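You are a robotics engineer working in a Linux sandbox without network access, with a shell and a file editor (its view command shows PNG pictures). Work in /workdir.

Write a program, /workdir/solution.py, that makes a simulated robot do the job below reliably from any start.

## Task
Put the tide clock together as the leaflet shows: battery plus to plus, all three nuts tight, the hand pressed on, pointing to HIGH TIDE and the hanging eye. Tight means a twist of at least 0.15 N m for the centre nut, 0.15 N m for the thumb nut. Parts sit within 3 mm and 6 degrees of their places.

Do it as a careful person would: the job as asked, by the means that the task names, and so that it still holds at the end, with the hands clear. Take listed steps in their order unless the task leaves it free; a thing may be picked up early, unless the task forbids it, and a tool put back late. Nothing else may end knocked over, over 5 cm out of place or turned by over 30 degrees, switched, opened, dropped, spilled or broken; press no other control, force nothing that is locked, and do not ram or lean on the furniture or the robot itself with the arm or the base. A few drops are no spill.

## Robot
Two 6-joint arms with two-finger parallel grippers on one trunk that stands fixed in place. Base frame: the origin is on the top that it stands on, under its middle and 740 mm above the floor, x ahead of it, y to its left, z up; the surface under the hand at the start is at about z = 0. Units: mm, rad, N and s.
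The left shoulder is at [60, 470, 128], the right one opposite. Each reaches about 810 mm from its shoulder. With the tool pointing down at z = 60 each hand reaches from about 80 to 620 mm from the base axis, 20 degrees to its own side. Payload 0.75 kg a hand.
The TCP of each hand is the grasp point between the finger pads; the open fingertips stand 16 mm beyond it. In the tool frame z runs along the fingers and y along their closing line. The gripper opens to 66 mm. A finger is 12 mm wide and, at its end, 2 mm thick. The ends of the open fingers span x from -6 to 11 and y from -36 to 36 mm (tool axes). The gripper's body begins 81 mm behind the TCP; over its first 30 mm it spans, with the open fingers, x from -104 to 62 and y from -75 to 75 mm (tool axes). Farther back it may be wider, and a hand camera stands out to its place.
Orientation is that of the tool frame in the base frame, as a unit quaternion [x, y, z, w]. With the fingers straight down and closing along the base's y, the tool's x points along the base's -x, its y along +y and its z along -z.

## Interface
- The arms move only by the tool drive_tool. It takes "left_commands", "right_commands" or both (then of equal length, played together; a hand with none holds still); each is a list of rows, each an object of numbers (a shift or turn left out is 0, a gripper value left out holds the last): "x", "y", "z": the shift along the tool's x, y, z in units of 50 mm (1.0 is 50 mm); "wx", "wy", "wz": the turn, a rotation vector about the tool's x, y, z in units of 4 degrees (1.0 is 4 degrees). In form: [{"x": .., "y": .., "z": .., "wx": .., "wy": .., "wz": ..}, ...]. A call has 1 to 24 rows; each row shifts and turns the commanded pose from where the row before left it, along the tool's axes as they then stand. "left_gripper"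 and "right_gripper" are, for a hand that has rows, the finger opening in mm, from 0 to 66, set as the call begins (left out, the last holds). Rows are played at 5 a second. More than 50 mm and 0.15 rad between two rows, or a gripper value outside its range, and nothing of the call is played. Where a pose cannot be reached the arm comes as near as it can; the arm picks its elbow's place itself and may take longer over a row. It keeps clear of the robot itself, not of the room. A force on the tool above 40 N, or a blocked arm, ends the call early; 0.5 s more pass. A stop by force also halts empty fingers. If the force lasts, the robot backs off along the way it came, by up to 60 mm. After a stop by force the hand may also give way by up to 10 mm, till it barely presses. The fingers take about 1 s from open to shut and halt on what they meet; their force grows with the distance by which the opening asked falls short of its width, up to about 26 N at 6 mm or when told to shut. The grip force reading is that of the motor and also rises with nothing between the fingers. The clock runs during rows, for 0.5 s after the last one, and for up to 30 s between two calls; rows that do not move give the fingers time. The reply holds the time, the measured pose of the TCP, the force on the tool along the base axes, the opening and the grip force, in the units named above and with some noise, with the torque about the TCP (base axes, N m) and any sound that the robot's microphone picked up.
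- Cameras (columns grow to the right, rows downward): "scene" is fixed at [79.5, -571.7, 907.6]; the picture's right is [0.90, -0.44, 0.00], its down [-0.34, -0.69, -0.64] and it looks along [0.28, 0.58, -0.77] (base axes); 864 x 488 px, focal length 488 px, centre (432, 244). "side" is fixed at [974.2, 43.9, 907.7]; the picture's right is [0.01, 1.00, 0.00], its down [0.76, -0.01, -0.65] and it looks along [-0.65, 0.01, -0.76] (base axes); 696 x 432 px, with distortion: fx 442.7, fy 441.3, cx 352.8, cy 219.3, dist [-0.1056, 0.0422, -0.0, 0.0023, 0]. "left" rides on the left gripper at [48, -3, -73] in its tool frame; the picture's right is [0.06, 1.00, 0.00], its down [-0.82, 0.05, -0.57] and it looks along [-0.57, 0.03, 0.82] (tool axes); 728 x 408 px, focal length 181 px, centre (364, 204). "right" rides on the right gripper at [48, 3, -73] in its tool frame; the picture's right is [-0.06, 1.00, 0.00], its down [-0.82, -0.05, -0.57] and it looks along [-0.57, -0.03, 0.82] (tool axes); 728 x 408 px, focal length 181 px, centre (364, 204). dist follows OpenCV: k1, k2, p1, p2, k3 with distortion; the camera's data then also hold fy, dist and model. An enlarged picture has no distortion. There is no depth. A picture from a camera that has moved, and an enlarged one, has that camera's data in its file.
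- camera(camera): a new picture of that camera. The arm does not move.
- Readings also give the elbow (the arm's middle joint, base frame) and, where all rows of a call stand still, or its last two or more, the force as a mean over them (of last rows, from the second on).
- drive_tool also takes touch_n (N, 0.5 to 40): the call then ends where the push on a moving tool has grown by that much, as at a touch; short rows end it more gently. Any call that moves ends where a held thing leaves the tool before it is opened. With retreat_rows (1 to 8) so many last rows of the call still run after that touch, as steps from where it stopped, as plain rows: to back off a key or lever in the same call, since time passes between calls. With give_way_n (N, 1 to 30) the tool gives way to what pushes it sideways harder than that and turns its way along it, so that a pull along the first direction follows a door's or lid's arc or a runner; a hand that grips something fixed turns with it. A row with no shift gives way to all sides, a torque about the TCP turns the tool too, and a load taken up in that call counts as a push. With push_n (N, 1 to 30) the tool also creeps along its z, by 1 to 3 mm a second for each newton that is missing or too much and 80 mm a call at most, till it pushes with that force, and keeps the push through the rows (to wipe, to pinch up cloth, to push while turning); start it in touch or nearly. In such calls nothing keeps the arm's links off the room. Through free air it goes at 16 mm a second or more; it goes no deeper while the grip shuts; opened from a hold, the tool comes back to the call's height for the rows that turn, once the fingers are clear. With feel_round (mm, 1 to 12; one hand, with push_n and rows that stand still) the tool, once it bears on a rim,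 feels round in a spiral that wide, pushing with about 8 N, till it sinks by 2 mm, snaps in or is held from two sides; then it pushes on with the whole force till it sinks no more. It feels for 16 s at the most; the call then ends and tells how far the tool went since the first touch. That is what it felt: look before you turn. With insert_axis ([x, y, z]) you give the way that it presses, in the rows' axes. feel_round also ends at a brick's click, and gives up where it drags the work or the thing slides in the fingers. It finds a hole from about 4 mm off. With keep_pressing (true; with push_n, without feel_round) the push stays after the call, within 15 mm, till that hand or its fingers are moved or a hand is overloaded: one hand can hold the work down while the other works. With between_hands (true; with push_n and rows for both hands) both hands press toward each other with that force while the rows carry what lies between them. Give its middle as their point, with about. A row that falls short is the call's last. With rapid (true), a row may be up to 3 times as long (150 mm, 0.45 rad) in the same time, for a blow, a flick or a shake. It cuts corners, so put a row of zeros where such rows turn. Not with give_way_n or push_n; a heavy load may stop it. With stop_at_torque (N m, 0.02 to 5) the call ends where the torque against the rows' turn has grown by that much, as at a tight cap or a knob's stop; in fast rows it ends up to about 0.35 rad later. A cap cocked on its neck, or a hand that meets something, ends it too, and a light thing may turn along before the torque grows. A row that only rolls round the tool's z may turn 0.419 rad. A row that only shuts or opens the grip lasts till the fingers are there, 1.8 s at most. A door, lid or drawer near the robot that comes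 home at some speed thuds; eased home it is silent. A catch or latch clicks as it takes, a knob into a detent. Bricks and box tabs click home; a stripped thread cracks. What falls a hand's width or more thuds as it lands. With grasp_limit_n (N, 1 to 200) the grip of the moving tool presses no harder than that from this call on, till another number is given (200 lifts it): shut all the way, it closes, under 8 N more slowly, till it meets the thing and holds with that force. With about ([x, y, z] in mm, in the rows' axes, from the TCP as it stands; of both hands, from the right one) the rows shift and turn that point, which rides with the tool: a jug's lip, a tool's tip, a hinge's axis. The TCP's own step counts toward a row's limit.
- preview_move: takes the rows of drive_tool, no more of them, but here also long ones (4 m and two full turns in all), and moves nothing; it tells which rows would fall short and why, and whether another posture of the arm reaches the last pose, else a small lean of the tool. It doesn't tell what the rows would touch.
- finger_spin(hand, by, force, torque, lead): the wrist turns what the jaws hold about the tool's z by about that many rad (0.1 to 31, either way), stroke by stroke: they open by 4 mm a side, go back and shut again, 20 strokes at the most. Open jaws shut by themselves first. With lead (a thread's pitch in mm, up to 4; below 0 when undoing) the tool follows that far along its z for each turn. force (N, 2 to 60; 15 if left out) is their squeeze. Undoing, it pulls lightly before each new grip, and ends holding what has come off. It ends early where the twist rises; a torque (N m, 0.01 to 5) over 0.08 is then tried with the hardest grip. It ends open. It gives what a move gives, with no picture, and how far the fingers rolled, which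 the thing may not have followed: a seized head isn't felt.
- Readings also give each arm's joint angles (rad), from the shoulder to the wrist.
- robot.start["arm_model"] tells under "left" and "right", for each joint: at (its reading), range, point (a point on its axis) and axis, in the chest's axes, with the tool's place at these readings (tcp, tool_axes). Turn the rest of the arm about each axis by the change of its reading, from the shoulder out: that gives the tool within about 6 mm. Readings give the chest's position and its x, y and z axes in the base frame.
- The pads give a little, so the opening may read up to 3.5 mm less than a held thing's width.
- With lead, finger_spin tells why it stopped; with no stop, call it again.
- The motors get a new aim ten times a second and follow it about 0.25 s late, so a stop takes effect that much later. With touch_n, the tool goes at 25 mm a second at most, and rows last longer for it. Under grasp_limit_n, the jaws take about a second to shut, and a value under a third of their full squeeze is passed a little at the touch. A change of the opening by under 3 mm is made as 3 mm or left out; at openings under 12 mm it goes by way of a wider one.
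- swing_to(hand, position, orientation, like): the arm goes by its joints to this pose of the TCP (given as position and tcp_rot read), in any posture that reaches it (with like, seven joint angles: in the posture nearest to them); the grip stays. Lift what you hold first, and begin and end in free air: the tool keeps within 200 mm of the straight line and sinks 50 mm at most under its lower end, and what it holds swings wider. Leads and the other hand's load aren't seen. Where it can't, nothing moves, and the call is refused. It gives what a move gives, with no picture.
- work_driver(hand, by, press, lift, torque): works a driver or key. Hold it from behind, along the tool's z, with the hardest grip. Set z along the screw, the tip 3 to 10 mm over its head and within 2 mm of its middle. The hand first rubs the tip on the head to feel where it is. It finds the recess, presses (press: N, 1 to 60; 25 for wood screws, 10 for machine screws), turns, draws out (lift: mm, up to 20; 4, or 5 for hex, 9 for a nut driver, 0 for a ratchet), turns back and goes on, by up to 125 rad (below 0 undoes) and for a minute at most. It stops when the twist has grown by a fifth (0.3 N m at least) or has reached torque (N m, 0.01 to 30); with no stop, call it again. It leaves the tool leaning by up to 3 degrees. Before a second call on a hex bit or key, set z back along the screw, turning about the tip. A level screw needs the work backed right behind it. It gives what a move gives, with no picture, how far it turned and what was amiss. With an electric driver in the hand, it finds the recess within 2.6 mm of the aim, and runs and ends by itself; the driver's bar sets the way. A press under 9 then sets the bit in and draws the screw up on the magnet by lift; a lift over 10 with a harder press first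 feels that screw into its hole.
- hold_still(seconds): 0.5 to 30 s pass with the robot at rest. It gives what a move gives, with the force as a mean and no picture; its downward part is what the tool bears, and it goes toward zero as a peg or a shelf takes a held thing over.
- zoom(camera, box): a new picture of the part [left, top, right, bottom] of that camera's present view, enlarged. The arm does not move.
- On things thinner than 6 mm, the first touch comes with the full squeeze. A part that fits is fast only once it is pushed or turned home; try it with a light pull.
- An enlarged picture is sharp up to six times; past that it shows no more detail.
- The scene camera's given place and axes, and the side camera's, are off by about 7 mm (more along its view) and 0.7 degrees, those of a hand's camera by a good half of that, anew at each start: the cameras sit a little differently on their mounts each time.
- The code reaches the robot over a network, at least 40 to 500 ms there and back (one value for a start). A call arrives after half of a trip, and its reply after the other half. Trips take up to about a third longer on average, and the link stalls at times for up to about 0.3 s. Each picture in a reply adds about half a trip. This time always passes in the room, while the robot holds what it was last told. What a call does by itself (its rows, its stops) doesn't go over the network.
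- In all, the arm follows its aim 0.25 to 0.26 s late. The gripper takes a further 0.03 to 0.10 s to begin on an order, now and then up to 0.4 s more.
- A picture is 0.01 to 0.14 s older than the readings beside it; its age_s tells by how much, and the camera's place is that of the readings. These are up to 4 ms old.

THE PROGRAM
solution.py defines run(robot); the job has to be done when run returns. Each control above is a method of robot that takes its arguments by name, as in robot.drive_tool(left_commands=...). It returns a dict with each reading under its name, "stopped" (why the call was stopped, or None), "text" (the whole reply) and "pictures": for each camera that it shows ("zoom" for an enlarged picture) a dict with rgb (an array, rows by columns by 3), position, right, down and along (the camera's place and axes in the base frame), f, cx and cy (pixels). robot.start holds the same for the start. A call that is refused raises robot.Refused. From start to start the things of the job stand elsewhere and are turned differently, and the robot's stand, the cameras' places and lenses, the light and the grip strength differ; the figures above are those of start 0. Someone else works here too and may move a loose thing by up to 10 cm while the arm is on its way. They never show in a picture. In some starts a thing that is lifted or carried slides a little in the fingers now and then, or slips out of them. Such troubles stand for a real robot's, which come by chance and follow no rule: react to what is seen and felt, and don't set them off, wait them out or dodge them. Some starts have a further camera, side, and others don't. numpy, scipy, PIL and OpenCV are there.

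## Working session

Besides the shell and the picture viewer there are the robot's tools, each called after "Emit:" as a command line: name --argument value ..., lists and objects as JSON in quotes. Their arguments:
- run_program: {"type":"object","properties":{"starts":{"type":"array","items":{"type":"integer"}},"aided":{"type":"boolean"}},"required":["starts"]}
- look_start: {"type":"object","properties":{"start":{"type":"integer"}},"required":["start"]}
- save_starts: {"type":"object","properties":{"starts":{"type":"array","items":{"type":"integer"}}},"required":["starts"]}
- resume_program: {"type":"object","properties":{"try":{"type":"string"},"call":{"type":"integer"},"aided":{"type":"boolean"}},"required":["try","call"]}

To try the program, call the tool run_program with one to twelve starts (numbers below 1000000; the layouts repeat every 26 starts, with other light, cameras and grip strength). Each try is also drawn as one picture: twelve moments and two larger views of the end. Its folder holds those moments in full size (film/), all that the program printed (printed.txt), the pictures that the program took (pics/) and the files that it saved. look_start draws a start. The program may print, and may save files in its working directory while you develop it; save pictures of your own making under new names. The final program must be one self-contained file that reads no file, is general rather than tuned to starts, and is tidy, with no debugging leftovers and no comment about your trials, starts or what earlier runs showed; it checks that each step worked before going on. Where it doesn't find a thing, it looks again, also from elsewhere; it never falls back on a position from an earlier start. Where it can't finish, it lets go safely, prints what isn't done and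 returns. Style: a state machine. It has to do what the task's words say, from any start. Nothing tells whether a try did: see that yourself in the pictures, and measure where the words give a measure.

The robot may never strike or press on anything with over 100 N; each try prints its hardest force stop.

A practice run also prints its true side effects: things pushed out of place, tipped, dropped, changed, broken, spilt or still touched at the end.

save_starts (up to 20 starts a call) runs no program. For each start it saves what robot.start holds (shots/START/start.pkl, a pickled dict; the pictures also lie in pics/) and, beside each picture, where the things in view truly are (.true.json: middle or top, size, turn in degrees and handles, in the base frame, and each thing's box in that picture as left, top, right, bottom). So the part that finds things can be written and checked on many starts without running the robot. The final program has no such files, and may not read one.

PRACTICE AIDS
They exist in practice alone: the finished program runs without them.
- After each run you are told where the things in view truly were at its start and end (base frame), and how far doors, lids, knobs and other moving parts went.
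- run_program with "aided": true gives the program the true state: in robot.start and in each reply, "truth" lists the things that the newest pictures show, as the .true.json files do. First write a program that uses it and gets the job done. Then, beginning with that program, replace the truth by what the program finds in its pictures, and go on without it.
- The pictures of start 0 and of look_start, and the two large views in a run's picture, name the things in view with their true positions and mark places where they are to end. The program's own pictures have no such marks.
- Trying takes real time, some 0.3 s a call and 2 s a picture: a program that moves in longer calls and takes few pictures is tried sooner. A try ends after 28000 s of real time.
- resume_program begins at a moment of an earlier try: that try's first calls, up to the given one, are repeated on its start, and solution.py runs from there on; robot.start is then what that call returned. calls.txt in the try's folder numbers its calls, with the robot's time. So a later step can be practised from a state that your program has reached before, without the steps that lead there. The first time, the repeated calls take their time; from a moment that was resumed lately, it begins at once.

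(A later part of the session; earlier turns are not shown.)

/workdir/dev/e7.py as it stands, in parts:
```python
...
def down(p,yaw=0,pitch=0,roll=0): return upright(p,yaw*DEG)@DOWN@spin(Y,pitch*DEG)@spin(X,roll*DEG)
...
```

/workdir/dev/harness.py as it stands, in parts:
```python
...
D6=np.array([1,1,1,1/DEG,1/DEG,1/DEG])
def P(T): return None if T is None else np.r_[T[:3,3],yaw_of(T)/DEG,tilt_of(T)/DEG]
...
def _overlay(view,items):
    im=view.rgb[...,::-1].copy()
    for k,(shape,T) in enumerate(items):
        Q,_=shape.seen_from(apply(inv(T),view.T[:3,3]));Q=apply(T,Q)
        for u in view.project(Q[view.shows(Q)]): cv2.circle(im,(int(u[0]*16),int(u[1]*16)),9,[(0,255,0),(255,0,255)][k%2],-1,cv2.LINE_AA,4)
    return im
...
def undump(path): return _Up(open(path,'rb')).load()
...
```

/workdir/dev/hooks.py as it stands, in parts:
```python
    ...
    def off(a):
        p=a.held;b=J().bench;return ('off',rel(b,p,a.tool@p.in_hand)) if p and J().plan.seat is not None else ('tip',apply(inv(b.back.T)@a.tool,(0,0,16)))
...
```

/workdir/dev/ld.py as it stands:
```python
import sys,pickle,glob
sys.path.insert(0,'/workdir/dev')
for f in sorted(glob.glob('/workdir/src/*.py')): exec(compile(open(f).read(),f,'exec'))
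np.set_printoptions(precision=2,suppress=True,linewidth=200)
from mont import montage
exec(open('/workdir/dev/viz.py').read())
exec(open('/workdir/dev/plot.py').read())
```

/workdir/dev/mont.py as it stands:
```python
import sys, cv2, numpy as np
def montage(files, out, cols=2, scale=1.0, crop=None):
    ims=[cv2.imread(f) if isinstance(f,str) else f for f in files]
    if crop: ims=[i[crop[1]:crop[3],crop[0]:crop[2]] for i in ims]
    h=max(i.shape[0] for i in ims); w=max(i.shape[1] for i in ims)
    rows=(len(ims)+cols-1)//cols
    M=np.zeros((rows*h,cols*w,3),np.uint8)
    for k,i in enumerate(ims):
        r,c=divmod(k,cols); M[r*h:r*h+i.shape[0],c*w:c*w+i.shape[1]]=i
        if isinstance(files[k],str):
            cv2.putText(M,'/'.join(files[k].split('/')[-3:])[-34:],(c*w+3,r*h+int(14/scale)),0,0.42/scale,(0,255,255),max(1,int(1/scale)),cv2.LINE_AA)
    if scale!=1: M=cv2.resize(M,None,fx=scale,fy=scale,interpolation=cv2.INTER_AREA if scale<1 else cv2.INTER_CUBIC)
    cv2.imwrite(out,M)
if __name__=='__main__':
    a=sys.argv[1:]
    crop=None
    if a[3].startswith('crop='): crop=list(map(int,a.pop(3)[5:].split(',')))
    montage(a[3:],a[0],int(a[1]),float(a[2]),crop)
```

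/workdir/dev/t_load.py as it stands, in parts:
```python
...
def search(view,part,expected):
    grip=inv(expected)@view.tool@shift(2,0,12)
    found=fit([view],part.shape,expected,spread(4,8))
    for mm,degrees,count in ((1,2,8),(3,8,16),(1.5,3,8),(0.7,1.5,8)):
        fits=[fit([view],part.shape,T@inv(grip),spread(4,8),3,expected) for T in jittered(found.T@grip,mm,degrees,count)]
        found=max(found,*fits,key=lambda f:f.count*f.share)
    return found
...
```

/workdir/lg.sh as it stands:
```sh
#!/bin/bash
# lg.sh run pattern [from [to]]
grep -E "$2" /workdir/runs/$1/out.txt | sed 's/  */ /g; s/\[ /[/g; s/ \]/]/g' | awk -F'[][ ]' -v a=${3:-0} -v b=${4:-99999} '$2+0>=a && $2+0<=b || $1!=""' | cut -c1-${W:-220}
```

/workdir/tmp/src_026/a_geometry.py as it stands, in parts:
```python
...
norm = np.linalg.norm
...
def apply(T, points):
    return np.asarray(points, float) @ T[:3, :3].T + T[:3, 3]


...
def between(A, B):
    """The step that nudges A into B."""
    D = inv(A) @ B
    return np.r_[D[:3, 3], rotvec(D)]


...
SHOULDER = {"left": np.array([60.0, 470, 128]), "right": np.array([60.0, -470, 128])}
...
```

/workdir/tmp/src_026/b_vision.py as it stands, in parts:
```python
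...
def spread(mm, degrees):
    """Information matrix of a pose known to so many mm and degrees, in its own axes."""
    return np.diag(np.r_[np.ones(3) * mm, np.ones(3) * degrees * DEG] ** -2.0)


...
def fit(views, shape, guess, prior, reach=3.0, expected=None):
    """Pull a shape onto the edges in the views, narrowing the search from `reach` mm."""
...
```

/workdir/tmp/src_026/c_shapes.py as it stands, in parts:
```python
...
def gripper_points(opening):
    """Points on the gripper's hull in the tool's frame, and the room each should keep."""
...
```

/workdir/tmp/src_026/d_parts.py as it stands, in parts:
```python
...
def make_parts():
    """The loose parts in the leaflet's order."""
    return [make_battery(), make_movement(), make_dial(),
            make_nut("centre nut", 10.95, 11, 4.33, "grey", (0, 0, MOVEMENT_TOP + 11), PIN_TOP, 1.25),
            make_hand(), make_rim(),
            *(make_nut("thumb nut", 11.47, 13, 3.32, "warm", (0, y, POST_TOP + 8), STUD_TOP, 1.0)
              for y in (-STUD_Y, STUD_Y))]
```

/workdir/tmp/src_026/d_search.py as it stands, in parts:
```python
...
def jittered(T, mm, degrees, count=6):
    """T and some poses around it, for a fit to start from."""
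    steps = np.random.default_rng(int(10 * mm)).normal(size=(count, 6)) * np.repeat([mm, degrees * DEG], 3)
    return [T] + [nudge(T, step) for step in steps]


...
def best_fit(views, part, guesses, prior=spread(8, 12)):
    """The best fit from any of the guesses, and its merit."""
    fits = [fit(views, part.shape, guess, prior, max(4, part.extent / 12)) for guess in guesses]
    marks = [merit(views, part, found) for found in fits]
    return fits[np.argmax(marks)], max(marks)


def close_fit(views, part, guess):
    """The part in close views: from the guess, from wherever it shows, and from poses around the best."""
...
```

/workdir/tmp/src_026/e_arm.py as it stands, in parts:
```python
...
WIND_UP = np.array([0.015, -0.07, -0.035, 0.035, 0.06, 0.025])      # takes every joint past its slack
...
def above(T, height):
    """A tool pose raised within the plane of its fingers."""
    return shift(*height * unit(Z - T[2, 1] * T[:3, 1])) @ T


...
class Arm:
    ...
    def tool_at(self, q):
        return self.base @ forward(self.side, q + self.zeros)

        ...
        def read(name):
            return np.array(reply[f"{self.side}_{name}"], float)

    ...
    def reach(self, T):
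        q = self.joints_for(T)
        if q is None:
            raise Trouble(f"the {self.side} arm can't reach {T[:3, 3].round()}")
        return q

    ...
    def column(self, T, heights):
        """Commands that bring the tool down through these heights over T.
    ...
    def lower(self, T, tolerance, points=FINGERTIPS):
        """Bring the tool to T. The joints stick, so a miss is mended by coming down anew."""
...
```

```bash
cd /workdir && W=160 ./lg.sh 026_start33 '.' 640 800 | grep -v 'descend\|CHOOSE\|CHECK\|grip\|cand' | head -64
```

```text
[641 1364] ===== LOCATE_BACK thumbnut cpu 188
[646 1375] inspect back [297.37 94.76 0.07 -7.64 0.] marks [0.65] [[305, 95, 35, -98]]
[646 1375] ===== LOCATE thumbnut cpu 192
[650 1383] inspect thumb nut [287.29 26.84 56.55 -44.95 0.] marks [0.76] [[188, -301, 11, -66], [287, 28, 62, -168]] off [-0.96 0.34 0.48 0. 0. -7.31] [[305, 95
[650 1383] ===== LOCATE thumbnut cpu 194
[654 1391] inspect thumb nut None marks [0.48] [[188, -301, 11, -66], [287, 28, 62, -168]]
[660 1400] inspect thumb nut None marks [0.47] [[188, -301, 11, -66], [287, 28, 62, -168]]
[665 1414] inspect thumb nut None marks [0.22] [[188, -301, 11, -66], [287, 28, 62, -168]]
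[671 1425] inspect thumb nut [388.4 82.83 -10.87 1.64 0.] marks [0.52] [[188, -301, 11, -66], [287, 28, 62, -168]]
[671 1425] ===== PLAN_PICK thumbnut cpu 204
[671 1425] TROUBLE neither hand can get at the thumb nut
[671 1425] ===== RECOVER thumbnut cpu 214
[674 1440] ===== LOCATE_BACK thumbnut cpu 214
[678 1445] inspect back [297.3 94.94 0.17 -8.03 0.] marks [0.66] [[305, 95, 35, -98]]
[678 1445] ===== LOCATE thumbnut cpu 218
[682 1454] inspect thumb nut None marks [0.49] [[188, -301, 11, -66], [287, 28, 62, -168]]
[688 1464] inspect thumb nut None marks [0.3] [[188, -301, 11, -66], [287, 28, 62, -168]]
[693 1479] inspect thumb nut None marks [0.16] [[188, -301, 11, -66], [287, 28, 62, -168]]
[700 1495] inspect thumb nut [387.38 82.56 -9.68 -2.81 5.58] marks [0.53] [[188, -301, 11, -66], [287, 28, 62, -168]]
[700 1495] ===== PLAN_PICK thumbnut cpu 228
[700 1495] TROUBLE neither hand can get at the thumb nut
[700 1495] ===== RECOVER thumbnut cpu 237
[700 1495] ===== LOCATE_BACK thumbnut cpu 237
[704 1511] inspect back [297.46 94.74 -0.42 -8.08 0.] marks [0.65] [[305, 95, 35, -98]]
[704 1511] ===== LOCATE thumbnut cpu 242
[708 1520] inspect thumb nut None marks [0.45] [[188, -301, 11, -66], [287, 28, 62, -168]]
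[714 1530] inspect thumb nut None marks [0.31] [[188, -301, 11, -66], [287, 28, 62, -168]]
[719 1545] inspect thumb nut None marks [0.16] [[188, -301, 11, -66], [287, 28, 62, -168]]
[726 1561] inspect thumb nut None marks [0.31] [[188, -301, 11, -66], [287, 28, 62, -168]]
[731 1574] inspect thumb nut None marks [0.27] [[188, -301, 11, -66], [287, 28, 62, -168]]
[759 1632] inspect thumb nut None marks [0.35] [[188, -301, 11, -66], [287, 28, 62, -168]]
[764 1643] inspect thumb nut [187.39 -296.35 6.43 -83.09 47.57] marks [0.76] [[188, -301, 11, -66], [287, 28, 62, -168]]
[764 1643] ===== PLAN_PICK thumbnut cpu 271
[764 1643] plan thumb nut relay 3.47 right lean -32 38.94 [114. -44. 0. -90. 0.]
[764 1643] ===== PICK thumbnut cpu 276
[766 1654] glance thumb nut True 0.83 137 [0.2 -0.08 0.22 0.04 0.02 -0.]
[772 1666] load thumb nut 0.92 change [-0.98 0.5 0.02 -0.8 1.39 0.03] vs plan [0.23 -0.22 -0.83 -0.49 -1.24 -0.69] w 22.4
[772 1666] ===== LAY_DOWN thumbnut cpu 277
[776 1679] stage0 tip [-163.73 -162.4 15.33] [-0.9 0.3 0.1]
[777 1680] stage sink tip [-163.65 -163.14 10.13] [-0.5 0.7 1.9]
[778 1681] stage sink tip [-163.54 -163.56 4.84] [-0.8 -0.2 7.1]
[782 1686] ===== LOCATE thumbnut cpu 278
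[787 1698] inspect thumb nut [112.2 -45.18 -0.48 6.85 0.] marks [0.71] [[113, -45, 7, -79], [287, 28, 62, -168]]
[787 1698] ===== PLAN_PICK thumbnut cpu 281
[787 1698] plan thumb nut direct 0.05 left lean 0 38.94 [307.16 163.06 55.58 51.92 0.]
[787 1698] ===== PICK thumbnut cpu 281
[790 1711] glance thumb nut True 0.84 139 [0.37 -0.11 0.03 0. 0. 0.]
[799 1731] load thumb nut 0.91 change [-1. -0.72 0.24 0.56 0.1 0.] vs plan [-0.29 0.12 -0.19 0.23 0.54 0.11] w 21.2
[799 1731] ===== CARRY thumbnut cpu 282
```

```bash
cd /workdir && W=150 ./lg.sh 026_start36 'TROUBLE|plan |inspect (rim|thumb)|stands F' 480 1000 | head -60; grep -h 'stands False' runs/026_start{26,32}/out.txt
```

```text
[487 1199] inspect rim [391.15 -148.33 8.5 -0.78 0.] marks [0.91] [[383, -158, 27, -92]]
[487 1199] plan rim direct 2.26 right lean 20 19.5 [339.86 106.61 18.45 -3.14 0.]
[496 1221] load rim 0.85 change [-1.52 -3.59 -1.32 -1.33 -1.03 4.35] vs plan [-0.85 0.2 -0.59 0.13 0.24 -4.45] w 3.7
[498 1226] load rim 0.75 change [-0.06 -0.19 -0.3 -0.21 0.14 0.07] vs plan [-0.86 0.15 -0.36 0.19 0.48 -4.54] w 3.7
[507 1251] load rim 0.79 change [0.58 0.48 -3.48 0.82 -1.19 0.83] vs plan [-0.05 0.11 3.02 -0.03 -0.95 -5.37] w 3.7
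[510 1256] load rim 0.8 change [0.03 0.02 -0.1 -0.03 -0. 0.] vs plan [-0.07 0.14 3.11 -0. -0.93 -5.38] w 3.7
[511 1256] stands False 0.64 95 [0. 0. 0.] [[346, 96, 35, -95]]
[511 1256] TROUBLE the back has moved
[520 1286] load rim 0.8 change [0.08 0.06 -0.02 0.1 0.1 -0.12] vs plan [-0.04 0.04 3.25 -0.09 -0.91 -5.23] w 3.7
[528 1310] TROUBLE the right arm was stopped: stopped in row 6 (right hand): the held thing left the tool; the commanded pose is now the measured one
[540 1335] inspect rim None marks [0.34] [[334, 97, 45, -87]]
[546 1347] inspect rim None marks [0.31] [[334, 97, 45, -87]]
[580 1434] inspect rim None marks [0.26] [[334, 97, 45, -87]]
[584 1444] inspect rim None marks [0.08] [[334, 97, 45, -87]]
[584 1444] TROUBLE the rim isn't to be seen
[620 1536] inspect rim None marks [0.37] [[334, 97, 45, -87]]
[624 1544] inspect rim None marks [0.4] [[334, 97, 45, -87]]
[628 1553] inspect rim [340.54 100.61 19.34 3.17 12.14] marks [0.69] [[334, 97, 45, -87]] off [0.53 -5.72 1.08 -8.3 -8.86 4.02] [[346, 97, 35, -93]]
[628 1553] plan rim direct 0.17 left lean 0 19.5 [340.1 106.34 18.26 -0.87 0.]
[634 1564] inspect rim [338.8 105.85 26.23 3.96 8.55] marks [0.89] [[334, 97, 45, -87]] off [-1.29 -0.51 7.97 -1.44 -8.43 4.82] [[346, 97, 35, -93]]
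[634 1564] plan rim direct 0.16 left lean 0 19.5 [340.1 106.34 18.26 -0.87 0.]
[645 1592] load rim 0.92 change [-0.78 -0.9 -1.39 -0.32 0.66 -0.58] vs plan [0.02 -0.14 0.2 0.69 -0.01 1.32] w 2.7
[647 1596] load rim 0.93 change [0.01 -0.02 -0.08 -0.02 0.01 -0.01] vs plan [0.01 -0.13 0.27 0.71 -0.02 1.33] w 2.7
[652 1608] load rim 0.93 change [-0.13 -0.07 0.03 -0.01 0.13 -0.04] vs plan [0.01 -0.19 0.12 0.83 0.02 1.36] w 2.7
[653 1608] stands False 0.62 128 [0. 0. 0.] [[346, 97, 35, -93]]
[653 1608] TROUBLE the back has moved
[660 1626] load rim 0.93 change [-0.43 0.65 -3.73 0.4 0.54 -0.26] vs plan [0.58 -0.12 3.58 1.15 0.62 1.63] w 2.4
[665 1637] load rim 0.94 change [-0.17 -0.08 0.05 -0.04 0.14 -0.06] vs plan [0.62 -0.2 3.41 1.29 0.64 1.69] w 2.4
[673 1648] load rim 0.8 change [0.01 0.15 0.15 0.19 0. -0.13] vs plan [0.74 -0.19 3.33 1.21 0.82 1.82] w 2.4
[685 1672] inspect rim [339.64 106.59 18.35 -1.66 0.] marks [0.91] [[337, 97, 37, -93]] off [-0.36 -0. 0.35 0. 0. 0.11] [[346, 97, 35, -93]]
[690 1685] inspect thumb nut [208.38 -161.96 3.3 -131.68 25.49] marks [0.84] [[196, -236, 10, 118], [197, -168, 9, 70]]
[690 1685] plan thumb nut relay 1.07 right lean 0 38.94 [130. -28. 0. 135. 0.]
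[698 1709] load thumb nut 0.89 change [1.09 0.52 -0.2 -0.97 -1.14 0.] vs plan [-0.23 0.02 0.5 0.03 -1.83 -0.13] w 21.1
[713 1747] inspect thumb nut [131.2 -28.44 0.28 131.95 0.] marks [0.88] [[196, -236, 10, 118], [126, -33, 7, -24]]
[713 1747] plan thumb nut direct 0.14 left lean 0 38.94 [337.87 37.62 56. 163.23 0.]
[722 1774] load thumb nut 0.91 change [-0.59 -0.08 0.34 -0.51 -0.71 0.] vs plan [-0.51 -0.12 -0.31 -0.1 0.73 0.04] w 21.1
[725 1783] load thumb nut 0.89 change [0.4 -0.36 -1.82 -2.59 -2.84 -0.] vs plan [-1.24 -0.09 1.63 0.08 4.56 0.03] w 21.1
[729 1791] load thumb nut 0.9 change [-0.09 0.06 -0.13 0.04 0.17 0.] vs plan [-1.29 -0.1 1.76 -0.02 4.41 0.03] w 21.1
[733 1796] load thumb nut 0.87 change [0.01 0.01 -0.11 -0.94 -1. -0.] vs plan [-1.74 -0.09 1.94 0.03 5.78 0.03] w 21.1
[812 2008] inspect thumb nut [330.76 38.79 56.73 2.88 0.] marks [0.77] [[196, -236, 10, 118], [327, 30, 63, 159]] off [-0.4 0.03 0.22 0. 0. -7.41] [[3
[844 2077] inspect thumb nut [330.84 38.56 56.27 85.14 0.] marks [0.77] [[196, -236, 10, 118], [327, 30, 62, 107]] off [-0.17 -0.23 -0.3 0. 0. -0.02] 
[849 2091] inspect thumb nut [210.53 -229.57 5.64 -152.77 39.73] marks [0.81] [[196, -236, 10, 118], [327, 30, 62, 107]]
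[849 2091] plan thumb nut relay 1.38 right lean 0 38.94 [194. 36. 0. 90. 0.]
[857 2119] TROUBLE the right arm was stopped: stopped in row 7 (right hand): the held thing left the tool; the commanded pose is now the measured one
[874 2157] inspect thumb nut None marks [0.36] [[196, -237, 10, 119], [327, 30, 62, 107]]
[880 2170] inspect thumb nut None marks [0.38] [[196, -237, 10, 119], [327, 30, 62, 107]]
[886 2183] inspect thumb nut None marks [0.36] [[196, -237, 10, 119], [327, 30, 62, 107]]
[890 2191] inspect thumb nut None marks [0.39] [[196, -237, 10, 119], [327, 30, 62, 107]]
[922 2268] inspect thumb nut None marks [0.35] [[196, -237, 10, 119], [327, 30, 62, 107]]
[927 2281] inspect thumb nut [431.14 98.73 -7.41 -174.83 25.14] marks [0.55] [[196, -237, 10, 119], [327, 30, 62, 107]]
[927 2281] TROUBLE neither hand can get at the thumb nut
[938 2316] inspect thumb nut [431.61 100.81 -7.67 -138.65 27.16] marks [0.51] [[196, -237, 10, 119], [327, 30, 62, 107]]
[938 2316] TROUBLE neither hand can get at the thumb nut
[949 2355] inspect thumb nut None marks [0.35] [[196, -237, 10, 119], [327, 30, 62, 107]]
[955 2368] inspect thumb nut None marks [0.38] [[196, -237, 10, 119], [327, 30, 62, 107]]
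[961 2387] inspect thumb nut None marks [0.17] [[196, -237, 10, 119], [327, 30, 62, 107]]
[968 2406] inspect thumb nut None marks [0.38] [[196, -237, 10, 119], [327, 30, 62, 107]]
[973 2421] inspect thumb nut None marks [0.15] [[196, -237, 10, 119], [327, 30, 62, 107]]
[495 1047] stands False 0.6 166 [0. 0. 0.] [[344, 102, 35, -88]]
[512 1090] stands False 0.66 179 [0. 0. 0.] [[344, 102, 35, -88]]
[529 1133] stands False 0.65 180 [0. 0. 0.] [[344, 102, 35, -88]]
[571 1248] stands False 0.59 423 [0. 0. 0.] [[303, 100, 35, -92]]
```

View /workdir/runs/026_start36/film.png

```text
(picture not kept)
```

```bash
cd /workdir && ls runs/026_start36/v | awk -F. '$1>868 && $1<892' | tr '\n' ' '; python3 dev/mont.py tmp/m.png 2 0.9 runs/026_start36/o/087[24]_* runs/026_start36/v/0876.png runs/026_start36/v/0882.png; cat dev/t_chart.py dev/t_close.py dev/off.py dev/data.py
```

```text
0869.png 0872.png 0874.png 0876.png 0878.png 0880.png 0882.png 0884.png 0886.png 0888.png 0890.png exec(open('/workdir/dev/off.py').read());exec(open('/workdir/dev/data.py').read().split('\n',1)[1])
class Rb: start=pickle.load(open(glob.glob('/workdir/shots/*/start.pkl')[0],'rb'))
def bench(s):
    V,tr,arms=load(s,'survey');b=Bench(Rb)
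    for a in b.arms: a.set_errors(arms[a.side].errors)
    for v in V: v.arm=b.arms[v.side=='right'];v.fingers=finger_shape(66)
    b.views=V;b.find_fixture(b.back,.25);b.chart();return b,tr
if __name__=='__main__':
  for s in map(int,sys.argv[1:]):
    b,tr=bench(s);out=[]
    def who(p,T): return ''.join({'c':'C','t':'T'}[k[0]] for k,t in tr.items() if 'nut' in k and norm(apply(T,p.face)[:2]-t['centre'][:2])<15)
    for p in b.parts[3],b.parts[6]:
        out.append(p.name[:4]+':'+','.join(f"{m:.2f}{who(p,T)}" for m,T in candidates(b.screen(b.views,p),p,12)[:6]))
    print(s,*out,[who(p,p.T) if p.T is not None else None for p in b.parts if p.is_nut])
exec(open('/workdir/dev/off.py').read());exec(open('/workdir/dev/data.py').read().split('\n',1)[1])
parts={p.name:p for p in make_parts()}
for s in range(26,38):
    row=[]
    for name in('centre nut','thumb nut'):
        V,tr,arms=load(s,name)
        for tag in sorted({v.tag for v in V}):
            W=[v for v in V if v.tag==tag];t=W[-1].truth
            if len(W)<2 or norm(np.subtract(W[0].truth['centre'],t['centre']))>2: continue
            r=[]
            for p in (parts['centre nut'],parts['thumb nut']):
                f,m=close_fit(W,p,upright(np.add(t['centre'],(3,-2,-6))));r.append((m,f.share,norm(apply(f.T,p.face/2)-t['centre']),tilt_of(f.T)/DEG))
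            a,b=r if name[0]=='c' else r[::-1]
            row.append(f"{name[0]} t{t['tilt']:.0f}/{a[3]:.0f} e{a[2]:.0f} {a[0]:.2f}/{b[0]:.2f} |")
    print(s,*row)
exec(open('/workdir/dev/ld.py').read());exec(open('/workdir/dev/harness.py').read())
import time
def ck(run,pat):
    f=sorted(glob.glob(f'/workdir/runs/{run}/ck/*{pat}*.pkl'),key=lambda f:int(f.split('/')[-1].split('_')[0]))[-1]
    job=undump(f);b=job.bench
    for old,new in zip([b.back,b.leaflet,*b.boards,*b.parts],[make_back(),make_leaflet(),make_board(),make_board(),*make_parts()]):
        keep={k:old.__dict__[k] for k in('T','in_hand','mounted','seat','fast','failed_grasps') if k in old.__dict__};old.__dict__={**old.__dict__,**new.__dict__,**keep}
    return job
exec(open('/workdir/dev/ld.py').read())
def bare_arm(h,e):
    a=Arm.__new__(Arm);a.side=h;a.set_errors(e);a.obstacles=[];a.held=None;return a
def unpack(d,a):
    v=View(dict(rgb=cv2.imdecode(d['png'],1),right=X,down=Y,along=Z,position=0*Z,f=d['f'],cx=d['centre'][0]+.5,cy=d['centre'][1]+.5))
    v.q=d['q'];v.tool=a.tool_at(v.q);v.T=v.tool@a.mount;v.screens=[(finger_shape(d.get('opening',66)),v.tool,1. if a.errors.any() else 8.)];v.tag=d['tag'];v.side=d['side'];v.truth=d.get('truth');return v
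def load(s,tag,raw=False):
    data,truth,err=pickle.load(open(f'/workdir/runs/012_start{s}/data.pkl','rb'))
    arms={h:bare_arm(h,e*(not raw)) for h,e in err.items()}
    return [unpack(d,arms[d['side']]) for d in data if tag in d['tag']],truth,arms
```

View /workdir/tmp/m.png

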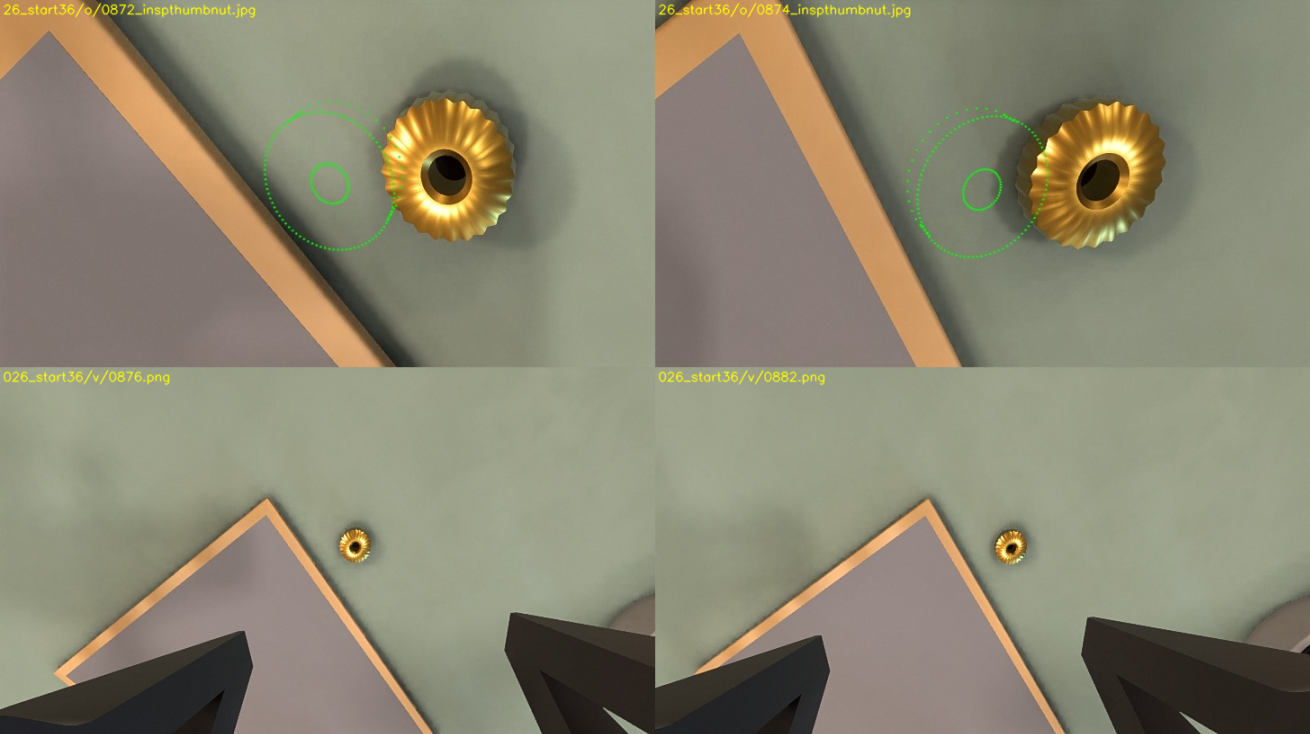

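```bash
cd /workdir && cat > tmp/t.py <<'EOF'
exec(open('/workdir/dev/off.py').read())
p=make_parts()[-1];ims=[]
V0,_,_,T0=undump(glob.glob('runs/026_start36/d/84[5-9]_insp.pkl')[0])
for n in (847,872,878):
    V,name,g,T=undump(f'runs/026_start36/d/{n}_insp.pkl')
    f,m=close_fit(V,p,g);f2,m2=best_fit(V,p,jittered(T0,1,3))
    print(n,V[0].arm.side,V[1].arm.side,P(f.T),m,f.share,f.count,P(f2.T),m2,f2.share,f2.count,[len(v.screens) for v in V],[P(s[1]) for s in V[0].screens])
    ims.append(np.hstack([_overlay(v,[(p.shape,f.T),(p.shape,f2.T)])[:,150:650] for v in V]))
cv2.imwrite('tmp/m.png',np.vstack(ims))
EOF
python3 tmp/t.py
```

```text
847 right right [ 210.53 -229.57    5.64 -152.77   39.73] 0.8057142857142857 0.8417910447761194 282 [ 210.54 -229.52    5.63 -146.36   39.81] 0.7965616045845272 0.8323353293413174 278 [4, 4] [array([ 173.17, -198.04,  108.59,   81.79,  177.7 ]), array([0., 0., 0., 0., 0.]), array([508.79, 125.52,  -0.  ,  -1.03,   0.  ]), array([336.84, 107.53,   0.57,  -4.84,   0.  ])]
872 right right [ 181.   -218.76   -2.26    2.3     2.56] 0.36023054755043227 0.37650602409638556 125 [ 208.54 -231.13    4.25 -155.33   32.15] 0.1117531418380473 0.12912912912912913 43 [4, 4] [array([ 167.09, -194.28,  107.82,   70.2 ,  177.51]), array([0., 0., 0., 0., 0.]), array([508.79, 125.52,  -0.  ,  -1.03,   0.  ]), array([336.95, 107.7 ,   0.28,  -4.82,   0.  ])]
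878 right right [ 180.8  -218.77   -0.66   88.19    1.67] 0.3764367816091954 0.3933933933933934 131 [ 212.23 -227.55   -0.22 -152.07   44.31] 0.1214507898938938 0.14029850746268657 47 [4, 4] [array([ 146.01, -184.68,  109.73,   79.66,  177.58]), array([0., 0., 0., 0., 0.]), array([508.79, 125.52,  -0.  ,  -1.03,   0.  ]), array([336.95, 107.7 ,   0.28,  -4.82,   0.  ])]
```

View /workdir/tmp/m.png

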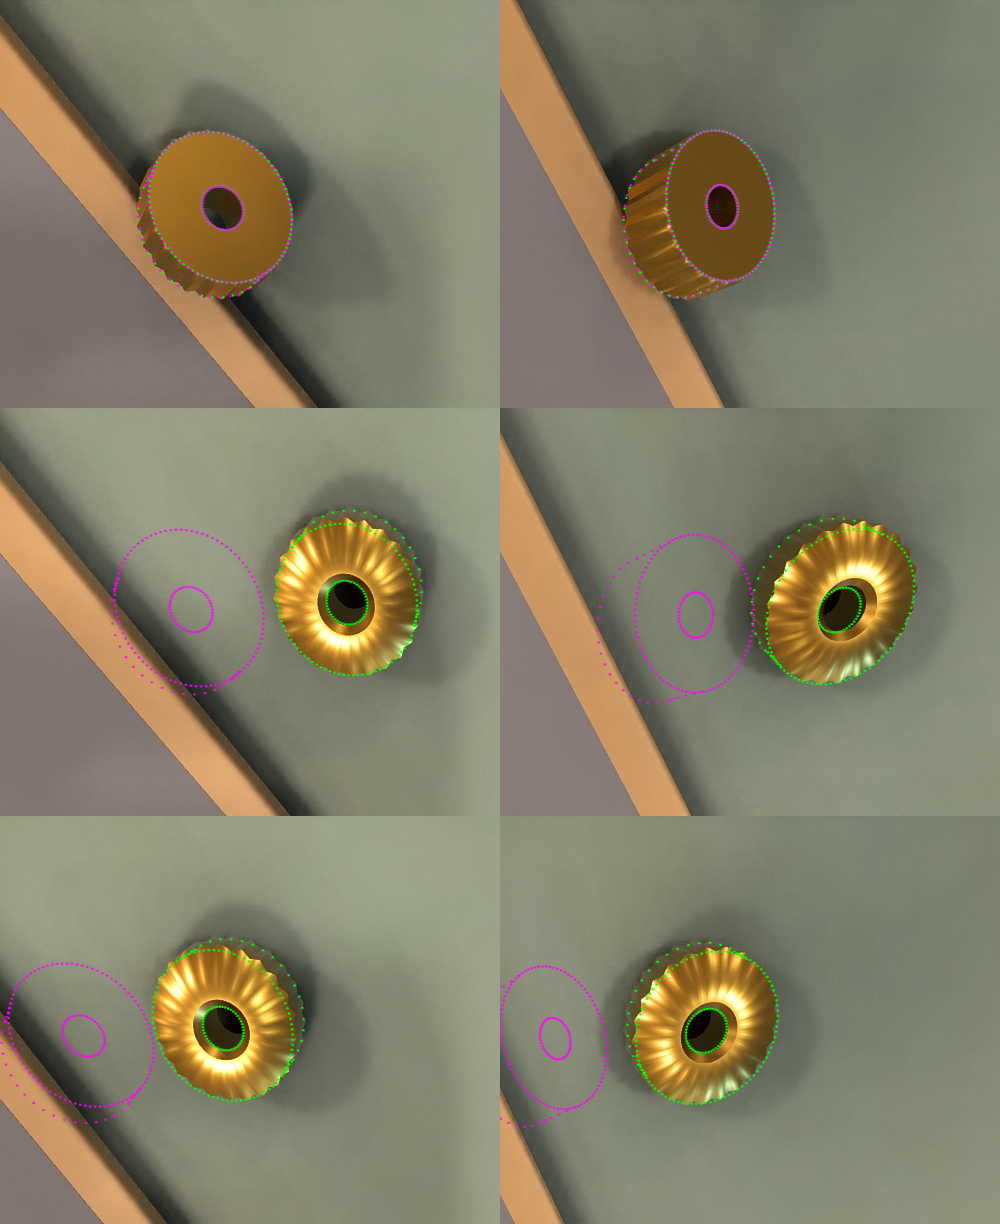

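```bash
cd /workdir
for r in 26 28; do W=130 ./lg.sh 026_start$r 'inspect centre|TROUBLE the fing' | head -3; done; W=130 ./lg.sh 026_start33 'inspect back' | cut -d' ' -f1,5-8 | uniq -f1 | head -14 | tr '\n' ';'; echo; W=150 ./lg.sh 026_start33 '.' 515 560 | grep -v 'stage\|====' | head -30
cat > tmp/t.py <<'EOF'
exec(open('/workdir/dev/off.py').read())
for run,n,c in (('26',495,'ALIGN_rim'),('26',512,'ALIGN_rim'),('36',511,'ALIGN_rim'),('36',653,'ALIGN_rim'),('32',571,'ALIGN_thumb')):
    b=undump(sorted(glob.glob(f'runs/026_start{run}/ck/*{c}*'))[0]).bench;V,_,T,_=undump(f'runs/026_start{run}/d/{n}_bs.pkl')
    s=fit(V,b.back.shape,T,spread((1,1,.05),.003),2);m=fit(V,b.back.shape,T,spread((10,10,.3),(.01,.01,8)),10)
    print(run,n,s.count,between(T,s.T)*D6,m.count,between(T,m.T)*D6)
job=undump('runs/026_start32/ck/126_PICK_movement.pkl');a=job.arm;T=job.part.T@job.plan.grasp.T
for q in (a.reach(T),a.reach(above(T,20)),a.column(above(T,20),(22,))[0]+WIND_UP):
    U=a.tool_at(q);pts=apply(U,gripper_points(60)[0]);r=norm(pts[:,:2]-SHOULDER['left'][:2],axis=1);print(q,P(U),pts[r.argmin()],r.min())
EOF
python3 tmp/t.py
```

```text
[201 417] inspect centre nut [360.91 -53.56 8.06 48.1 0.] marks [0.88 0.5] [[357, -56, 14, 81]]
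[225 473] inspect centre nut [98.59 67. 0.81 -169.68 0.] marks [0.75 0.43] [[95, 66, 6, 129]]
[233 500] TROUBLE the fingers missed the centre nut
[202 413] inspect centre nut [289.68 -42.76 8.35 -173.12 0.] marks [0.78 0.4] [[300, -39, 14, -64]]
[209 436] TROUBLE the fingers missed the centre nut
[222 461] inspect centre nut None marks [0.08] [[232, -71, 14, -70]]
[124 [311.88 94.83 0.05 -1.77;[169 [311.72 95.02 0.37 -1.63;[209 [311.74 95.07 0.62 -1.74;[275 [310.32 96.06 0.43 -2.29;[298 [310.36 95.89 0.15 -2.31;[350 [310.21 96.12 0.68 -2.39;[383 [309.96 96.28 0.22 -2.45;[429 [310.41 95.72 0.21 -2.32;[472 [310.14 95.89 0.29 -1.96;[523 [295.99 97.13 0.1 -5.79;[607 [296.84 95.79 0.08 -6.48;[646 [297.37 94.76 0.07 -7.64;[678 [297.3 94.94 0.17 -8.03;[704 [297.46 94.74 -0.42 -8.08;
[515 1079] grip 45 44.9
[517 1082] grip 66 66.0
[523 1095] inspect back [295.99 97.13 0.1 -5.79 0.] marks [0.6] [[303, 97, 35, -96]]
[527 1104] inspect thumb nut None marks [0.25] [[188, -301, 11, -66], [288, 30, 68, -105]]
[531 1110] inspect thumb nut [288.34 29.01 61.08 -172.69 0.] marks [0.82] [[188, -301, 11, -66], [288, 30, 68, -105]] off [-0.74 0.45 4.99 0. 0. -1.9]
[535 1126] grip 34 34.1
[536 1126] glance thumb nut True 0.9 150 [-0.88 -68.35 60.82] [[188, -301, 11, -66], [288, 30, 68, -105]] [[296, 98, 43, -97]] [[303, 97, 35, -96]]
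[537 1130] descend right [-2.39 -0.61 6.75 -0.06 -0.7 0.] F [1.5 1.9 1.1]
[538 1133] descend right [2.17 -1.63 -2.2 -0.11 0.03 -0.04] F [0.7 0.9 1.1]
[539 1136] descend right [-0.89 -0.15 -0.57 0.37 0.12 0.08] F [-0.8 0.3 1.2]
[540 1139] descend right [1.05 0.16 0.9 -0.09 0.05 -0.12] F [-1.3 -3.1 0.1]
[541 1142] descend right [-1.18 2.32 -3.38 -0.29 0.2 0.] F [0.9 1.7 1.2]
[542 1145] descend right [0.08 -1.53 -0.01 0.17 -0.11 -0.12] F [0.5 1. 1.1]
[543 1148] descend right [-0.66 -0.61 -0.1 -0.05 0.15 0.1] F [0.1 1.3 1.1]
[544 1152] roll 5.5 0.0 tip [-1.09 -69.26 63.6] F [-0.7 -0.1 5.] Mz 0.04 lag 10 w 21.4 
[545 1155] roll -5.5 34.0 tip [0.2 -69.76 61.27] F [-1.6 -2.3 -0.3] Mz -0.02 lag -6 w 34.5 
[546 1155] glance thumb nut True 0.83 137 [-1.12 -69.27 59.84] [[188, -301, 11, -66], [288, 29, 67, -64]] [[296, 97, 43, -97]] [[304, 97, 35, -97]]
[547 1159] descend right [-0.64 0.7 2.75 0.04 -0.09 0.06] F [-0.5 -1.9 -0.5]
[548 1162] descend right [1.04 0.57 -2.21 0.14 0.02 0.16] F [0.9 1.5 0.9]
[549 1165] descend right [0.5 1.17 -0.54 -0.2 0.21 -0.14] F [-0.9 0.7 1.8]
[550 1168] descend right [-0.54 -1.6 -1.22 0.13 0.14 -0.01] F [0.5 0.5 0.7]
[551 1171] descend right [-0.35 -1.89 -0.97 -0.06 -0.09 -0.11] F [0.4 1.4 1.1]
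[552 1174] descend right [0.32 0.22 0.22 -0.07 -0.1 0.01] F [-0.1 1.6 1.3]
[553 1178] roll 5.5 0.0 tip [-0.94 -69.09 63.34] F [0.9 2.5 10.3] Mz 0.03 lag 5 w 21.3 
[554 1181] roll -5.5 34.0 tip [0.37 -71.01 59.93] F [0.7 1.5 2.] Mz 0.0 lag -12 w 34.3 
[555 1181] glance thumb nut True 0.84 139 [-1.03 -69.42 58.91] [[188, -301, 11, -66], [288, 29, 66, -20]] [[296, 97, 43, -97]] [[304, 97, 35, -96]]
[556 1185] descend right [-0.68 -1.05 0.45 -0.15 0.12 0.01] F [0.1 1.7 1.5]
[557 1188] descend right [0.28 2.34 -1.56 0.11 -0.09 -0.2] F [0.2 0.1 1.]
[558 1191] descend right [-1.45 -1.16 0.46 -0.16 -0.13 0.02] F [-0.6 -0.7 1.6]
[559 1194] descend right [0.1 1.05 3.24 0.14 -0.04 0.08] F [0.3 1.7 1.4]
26 495 166 [-0.03 -0.27 -0.01  0.    0.   -0.  ] 210 [ 0.29  0.01 -0.4   0.    0.   -1.9 ]
26 512 179 [ 0.06 -0.3  -0.01  0.    0.   -0.  ] 213 [ 0.22 -0.16 -0.22  0.    0.   -1.88]
36 511 95 [ 0.49 -0.65 -0.01  0.   -0.   -0.  ] 126 [ 0.51 -0.63 -0.18 -0.   -0.   -0.67]
36 653 128 [-0.04  0.   -0.01 -0.   -0.   -0.  ] 170 [ 0.06  0.06 -0.28 -0.   -0.   -0.86]
32 571 423 [ 0.2   0.67  0.02 -0.    0.    0.  ] 510 [ 0.38  0.46  0.62 -0.    0.    0.1 ]
[ 0.27 -0.37  2.68 -0.21  0.96 -0.18] [203.66 476.26  32.15  93.87 167.61] [118.49 520.63 114.66] 77.35711809680869
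[ 0.28 -0.44  2.65 -0.2   1.06 -0.19] [202.45 478.05  52.03  93.87 167.61] [117.28 522.42 134.54] 77.64579272918984
[ 0.31 -0.57  2.56 -0.15  1.23 -0.18] [202.8  487.86  94.37 108.62 170.63] [128.44 510.96 177.08] 79.75721129826772
```

```bash
cd /workdir && W=150 ./lg.sh 026_start33 '.' 477 515 | grep -v '====\|descend' | tail -22; cat > dev/s_desc.py <<'EOF'
import sys,re,glob,numpy as np
# final lateral miss and number of descents per lower(), by arm and state
from collections import defaultdict
S=defaultdict(list);Y=[]
for run in sorted(glob.glob(f'/workdir/runs/{sys.argv[1]}*')):
    n=0;ys=[]
    for l in open(run+'/out.txt'):
        m=re.search(r'descend (\w+) \[(.*?)\]',l)
        if m: n+=1;side=m[1];e=np.array(m[2].split(),float)
        else:
            if n: S[st,side].append((n,np.hypot(*e[:2])));n=0
            m=re.search(r'===== (\w+)',l)
            if m: st=m[1]
            m=re.search(r'inspect back \[(.*?)\] .*\[\[(.*?)\]\]',l)
            if m: ys.append(np.array(m[1].split(),float)[[2,3]]-[0,90+int(m[2].split(',')[3])])
    ys=np.array(ys);print(run[-2:],'back z, yaw err',ys.mean(0).round(2),ys.std(0).round(2),np.abs(ys-ys.mean(0)).max(0).round(2))
for k,v in sorted(S.items()): v=np.array(v);print(k,len(v),v.mean(0).round(2),v.max(0).round(2))
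EOF
python3 dev/s_desc.py 026; W=150 ./lg.sh 026_start26 'inspect back|stands|INSERT' 440 580
```

```text
[481 1000] inspect thumb nut [170.85 -145.62 6.74 170.87 0.] marks [0.82] [[188, -301, 11, -66], [171, -146, 15, 114]]
[481 1000] plan thumb nut direct 0.95 right lean 0 38.94 [307.77 26.93 56.29 163.04 0.]
[483 1005] glance thumb nut True 0.88 146 [-0.08 0.29 0.8 0. 0. -0.]
[484 1006] grip 39 39.0
[488 1016] grip 0 21.3
[490 1019] load thumb nut 0.9 change [0.52 -1.45 0.54 0.69 0.26 -0.] vs plan [-2.75 -0.03 -2.22 0.13 0.74 0.23] w 21.3
[492 1025] load thumb nut 0.89 change [-0.05 -0.32 -0.27 -0.41 0.2 -0.] vs plan [-2.93 -0.01 -1.96 0.33 0.34 0.23] w 21.3
[493 1025] stands True 0.69 795 [0.04 0.41 -0.02] [[318, 97, 35, -92]]
[504 1056] load thumb nut 0.92 change [0.02 0.11 0.11 0.14 -0.12 -0.] vs plan [-2.86 -0.03 -2.07 0.21 0.48 0.23] w 21.3
[505 1056] stands True 0.66 567 [-0.15 -0.23 -0.] [[318, 97, 35, -92]]
[505 1056] stage0 off [0.15 0.17 18.2 0.12 -0.34 -0.16] [0. 1.3 1.7]
[506 1059] stage sink off [0. -0.04 10.51 0.01 -0.29 -0.15] [-0.2 2.3 1.4]
[507 1060] stage sink off [0.05 -0.15 5.99 0.08 -0.22 0.04] [0.1 0.8 7.1]
[508 1061] stage sink off [0.05 -0.05 5.88 0.1 -0.23 0.04] [-0.7 -1. 11.1]
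[509 1061] load thumb nut 0.92 change [-0.03 0.04 -0.02 0.33 0.18 -0.] vs plan [-2.93 0. -2.04 0.39 0.81 0.23] w 21.3
[511 1072] twist 5.5 off [0.33 -0.18 4.59 0.56 -0.58 0.23] F [-4.1 -7.4 3.7] Mz 0.05 lag 2 w 21.2 
[512 1076] roll -5.5 34.0 tip [9.62 -70.42 54.86] F [5. 1.1 3.5] Mz -0.16 lag -28 w 33.8 
[513 1076] glance thumb nut False 0.09 13 [0.33 -69.18 60.59] [[188, -301, 11, -66], [288, 29, 68, -105]] [[296, 97, 43, -97]] [[304, 96, 35, -96]]
[513 1076] TROUBLE the thumb nut isn't on its thread
[515 1079] grip 45 44.9
26 back z, yaw err [0.66 0.14] [0.25 0.26] [0.4  0.54]
27 back z, yaw err [-0.16  0.26] [0.33 0.27] [0.77 0.43]
28 back z, yaw err [ 0.36 -0.38] [0.35 0.45] [0.92 0.82]
29 back z, yaw err [0.04 0.03] [0.21 0.21] [0.41 0.4 ]
30 back z, yaw err [0.41 0.07] [0.11 0.22] [0.23 0.43]
31 back z, yaw err [ 0.16 -0.38] [0.25 0.2 ] [0.55 0.39]
32 back z, yaw err [0.19 0.29] [0.2  0.21] [0.44 0.41]
33 back z, yaw err [ 0.21 -0.13] [0.25 0.35] [0.63 0.65]
34 back z, yaw err [0.04 0.51] [0.31 0.19] [0.61 0.43]
35 back z, yaw err [ 0.   -0.91] [0.19 0.08] [0.32 0.28]
36 back z, yaw err [0.33 1.28] [0.18 0.26] [0.33 0.85]
37 back z, yaw err [ 0.28 -1.04] [0.27 0.4 ] [0.58 0.61]
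('ALIGN', 'left') 93 [3.84 0.42] [10.    0.95]
('ALIGN', 'right') 25 [5.64 0.69] [10.    3.95]
('LAY_DOWN', 'left') 3 [2.   0.89] [2.   1.52]
('LAY_DOWN', 'right') 18 [2.06 1.18] [3.   5.53]
('PICK', 'left') 78 [3.05 0.74] [6.   1.33]
('PICK', 'right') 37 [2.46 0.72] [5.   1.19]
('PRESS', 'left') 1 [4.  0.3] [4.  0.3]
('SCREW', 'left') 88 [2.61 0.57] [8.   1.31]
('SCREW', 'right') 37 [2.7  0.51] [8.  0.9]
('TIGHTEN', 'left') 56 [2.95 0.57] [7.   0.96]
('TIGHTEN', 'right') 9 [3.44 0.66] [7.   1.27]
('TURN_DIAL', 'left') 6 [3.67 0.63] [7.   0.91]
[445 940] stands True 0.85 600 [-0.05 -0.18 0.01] [[344, 102, 35, -88]]
[451 953] stands True 0.81 411 [0.36 -0.16 0.] [[344, 102, 35, -88]]
[451 953] ===== INSERT hand cpu 157
[462 970] inspect back [339.93 103.83 0.74 2.14 0.] marks [0.84] [[344, 102, 35, -88]]
[483 1016] stands True 0.8 382 [-0.49 -0.59 -0.02] [[344, 102, 35, -88]]
[495 1047] stands False 0.6 166 [0. 0. 0.] [[344, 102, 35, -88]]
[501 1061] inspect back [340.1 103.88 0.37 2.17 0.] marks [0.75] [[344, 102, 35, -88]]
[505 1074] stands True 0.76 409 [-0.49 -0.34 -0.] [[344, 102, 35, -88]]
[512 1090] stands False 0.66 179 [0. 0. 0.] [[344, 102, 35, -88]]
[518 1104] inspect back [340.12 103.95 0.26 2.27 0.] marks [0.76] [[344, 102, 35, -88]]
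[522 1117] stands True 0.76 412 [-0.38 -0.76 -0.01] [[344, 102, 35, -88]]
[529 1133] stands False 0.65 180 [0. 0. 0.] [[344, 102, 35, -88]]
[555 1185] stands True 0.81 362 [-0.11 0.23 -0.] [[344, 102, 35, -88]]
[564 1207] stands True 0.66 220 [0.1 -0.14 -0.01] [[344, 102, 35, -88]]
[564 1207] ===== INSERT rim cpu 188
[580 1233] inspect back [340.21 103.65 0.55 2.1 0.] marks [0.76] [[344, 102, 35, -88]]
```

```bash
cd /workdir && cat > dev/s_flow.py <<'EOF'
import sys,re,glob
AB=dict(PICK='P',LAY_DOWN='D',CARRY='c',ALIGN='a',INSERT='I',PRESS='!',TURN_DIAL='T',SCREW='s',TIGHTEN='G',LOOSEN='L',RECOVER='R')
for run in sorted(glob.glob(f'/workdir/runs/{sys.argv[1]}*')):
    out='';part=None
    for l in open(run+'/out.txt'):
        m=re.search(r'===== (\w+) (\w*)',l)
        if m and m[1] in ('LOCATE',) and m[2]!=part and not(part=='centrenut' and m[2]=='dial'): part=m[2];out+=' |'+part[:3]+' '
        if m: out+=AB.get(m[1],'')
        m=re.search(r'\] plan .* (\S+) (left|right) lean (\S+)',l)
        if m: out+=f"({m[2][0]}{m[3] if m[3]!='0' else ''}{' '+m[1][:3] if float(m[1])>.7 else ''})"
        if re.search(r'inspect .* None',l): out+='?'
        if 'BUG' in l: out+='<BUG>'
    print(run.split('start')[-1],re.sub(r'(.)\1{3,}',lambda m:m[1]+str(len(m[0])),out)[:330],l.split()[1])
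EOF
python3 dev/s_flow.py 026; grep -h -A12 '= TURN_DIAL' runs/026_*/out.txt | grep -c roll; for r in runs/026_*; do grep -E 'inspect dial.*off|= TURN_DIAL|TIGHTEN centre' $r/out.txt | sed -E 's/.*off \[.* +(-?[0-9.]+) *\] \[\[.*/\1/; s/.*TURN.*/TURN/; s/.*TIGHT.*/G/' | tr '\n' ' '; echo; done
```

```text
26  |bat (l)PcaI |mov (l)PcaI |dia (l)PcaI |cen (r)PD(l)PR?(l)PcaIs8GsG |han (l)PcaIcaIcaI |rim (r20 2.9)PcaRcaRcaRD(r20 2.9)PcaI |thu (r)PD(l)PcaIs6GsGsGsGsG(r)PD(l)PcaIs5GsG 2050]
27  |bat (l)P?(l)PcaI |mov (l)PcaI |dia (l)PcaI |cen (r-10 1.3)PD(l)PcaIs8GsG |han (l)PcaI |rim (r)PcaI |thu (r)PcaIs7G(r)PD(l)PcaIs6GsG 1440]
28  |bat (l)PcaI |mov (l)PcaI |dia (l)PcaI |cen (l)PR?(l 0.9)PcaIs8GTsG |han (l)PcaI |rim (r-10 2.0)PcaI |thu (r-10 1.3)PD(l)PcaIs6GsG(r-10 2.0)PD(l)PcaIs8GssG 1548]
29  |bat (l 1.0)PcaI |mov (l)PcaI |dia (l)PcaI |cen (l)PcaIs7GTsG |han (l)PcaI |rim (r32 4.0)PcaI |thu (r-10 1.4)PD(l)PcaIs6GsGsG(r 1.1)PD(l)PcaIs6GsG 1532]
30  |bat (l 0.9)PcaI |mov (l)PcaI |dia (l)PcaI |cen (l-32 3.3)PD(l)PcaIs7TsG |han (l)PcaI |rim (r10 1.8)PcaI |thu (r 1.1)PcaIs7GsG(l-10 1.8)PD(l)PcaIs6GsG 1837]
31  |bat (l)PcaI! |mov (l)P(l)PcaIcaI |dia (l)PcaI |cen (r-10 1.9)PD(l)PcaIs7GsG |han (l 0.9)PcaIcaIcaIcaIcaI |rim (r10 1.7)PcaI |thu (r 0.8)PcaIs8GsG(l10 1.7)PD(l)PcaIs7GsG 1881]
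32  |bat (l)PcaI |mov (l-20 2.5)PR(l-20 3.5)PR(l-20 4.5)PR(l-20 5.5)PR(l-20 6.4)PR(l-32 7.2)PcaI |dia (l)PcaI |cen (l)PcaIs7GsG |han (l)PcaI |rim (r 1.5)PcaI |thu (r 0.7)PR(r 0.8)PcaRcaRcD(l)PcaIs6GsGsGsGsGsGsGR?sGsG 1983]
33  |bat (l)PcaI |mov (l)PcaI |dia (l)PcaI |cen (l)PcaIs6TssGsG |han (l)PcaI |rim (r 1.3)PcaI |thu (r 0.9)PcaIsR?s6GsG???R???R?6(r-32 3.4)PD(l)PcaIs7G 1915]
34  |bat (l)PcaI |mov (l)PcaI |dia (l)PcaI |cen (l)PcaIs10GsG |han (l)PcaI |rim (r 0.7)PcaI |thu (r)PcaIs8G(r)PD(l)PcaIs7G 1537]
35  |bat (l)PcaI |mov (l)P(l)PcaI |dia (l)PcaI |cen (r 1.3)PcaIc22D?10R?11R?11R?11R?11R?11R?11R?11R?11R?11R?10R?11R?11R?11R?11R 4534]
36  |bat (l)PcaI |mov (l)PcaI |dia (l)PcaI |cen (r)PD(l)PcaIs7TsGsG |han (l-20 2.4)PcaI |rim (r20 2.2)PcaRcaR?4R??(l)P(l)PcaRcaI |thu (r 1.0)PD(l)PcaIs7GsG(r 1.3)PR?5RR?8R?8R?8R?8R?8R?6RR?8R?7R?8R?8R?7R 4342]
37  |bat (l 0.9)PcaI |mov (l)PcaIcaIcaI |dia (l)PcaI |cen (l)PcaIs6TssG |han (l)PcaI |rim (r 1.3)PcaI |thu (r)PcaIs8G(r 0.8)PD(l)PcaIs6GsG 1578]
6
0.11 -1.13 G -1.08 G -2.61 
-0.08 0.37 G -0.15 G -0.76 
0.17 1.86 G 2.58 TURN -0.12 G -1.37 
-0.17 -1.97 G -2.3 TURN -1.78 G -3.03 
-0.2 -4.33 TURN 0.69 G -0.82 
0.38 1.12 G 1.08 G -0.39 
0.07 0.1 G -0.94 G -1.17 
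-0.29 -4.79 TURN 0.06 G -0.77 G -1.77 
-0.14 -0.64 G 0.42 G -1.03 
0.04 
0.17 -2.29 TURN -0.11 G -0.5 G -1.79 
-0.06 -4.93 TURN -0.17 G -2.23 
```

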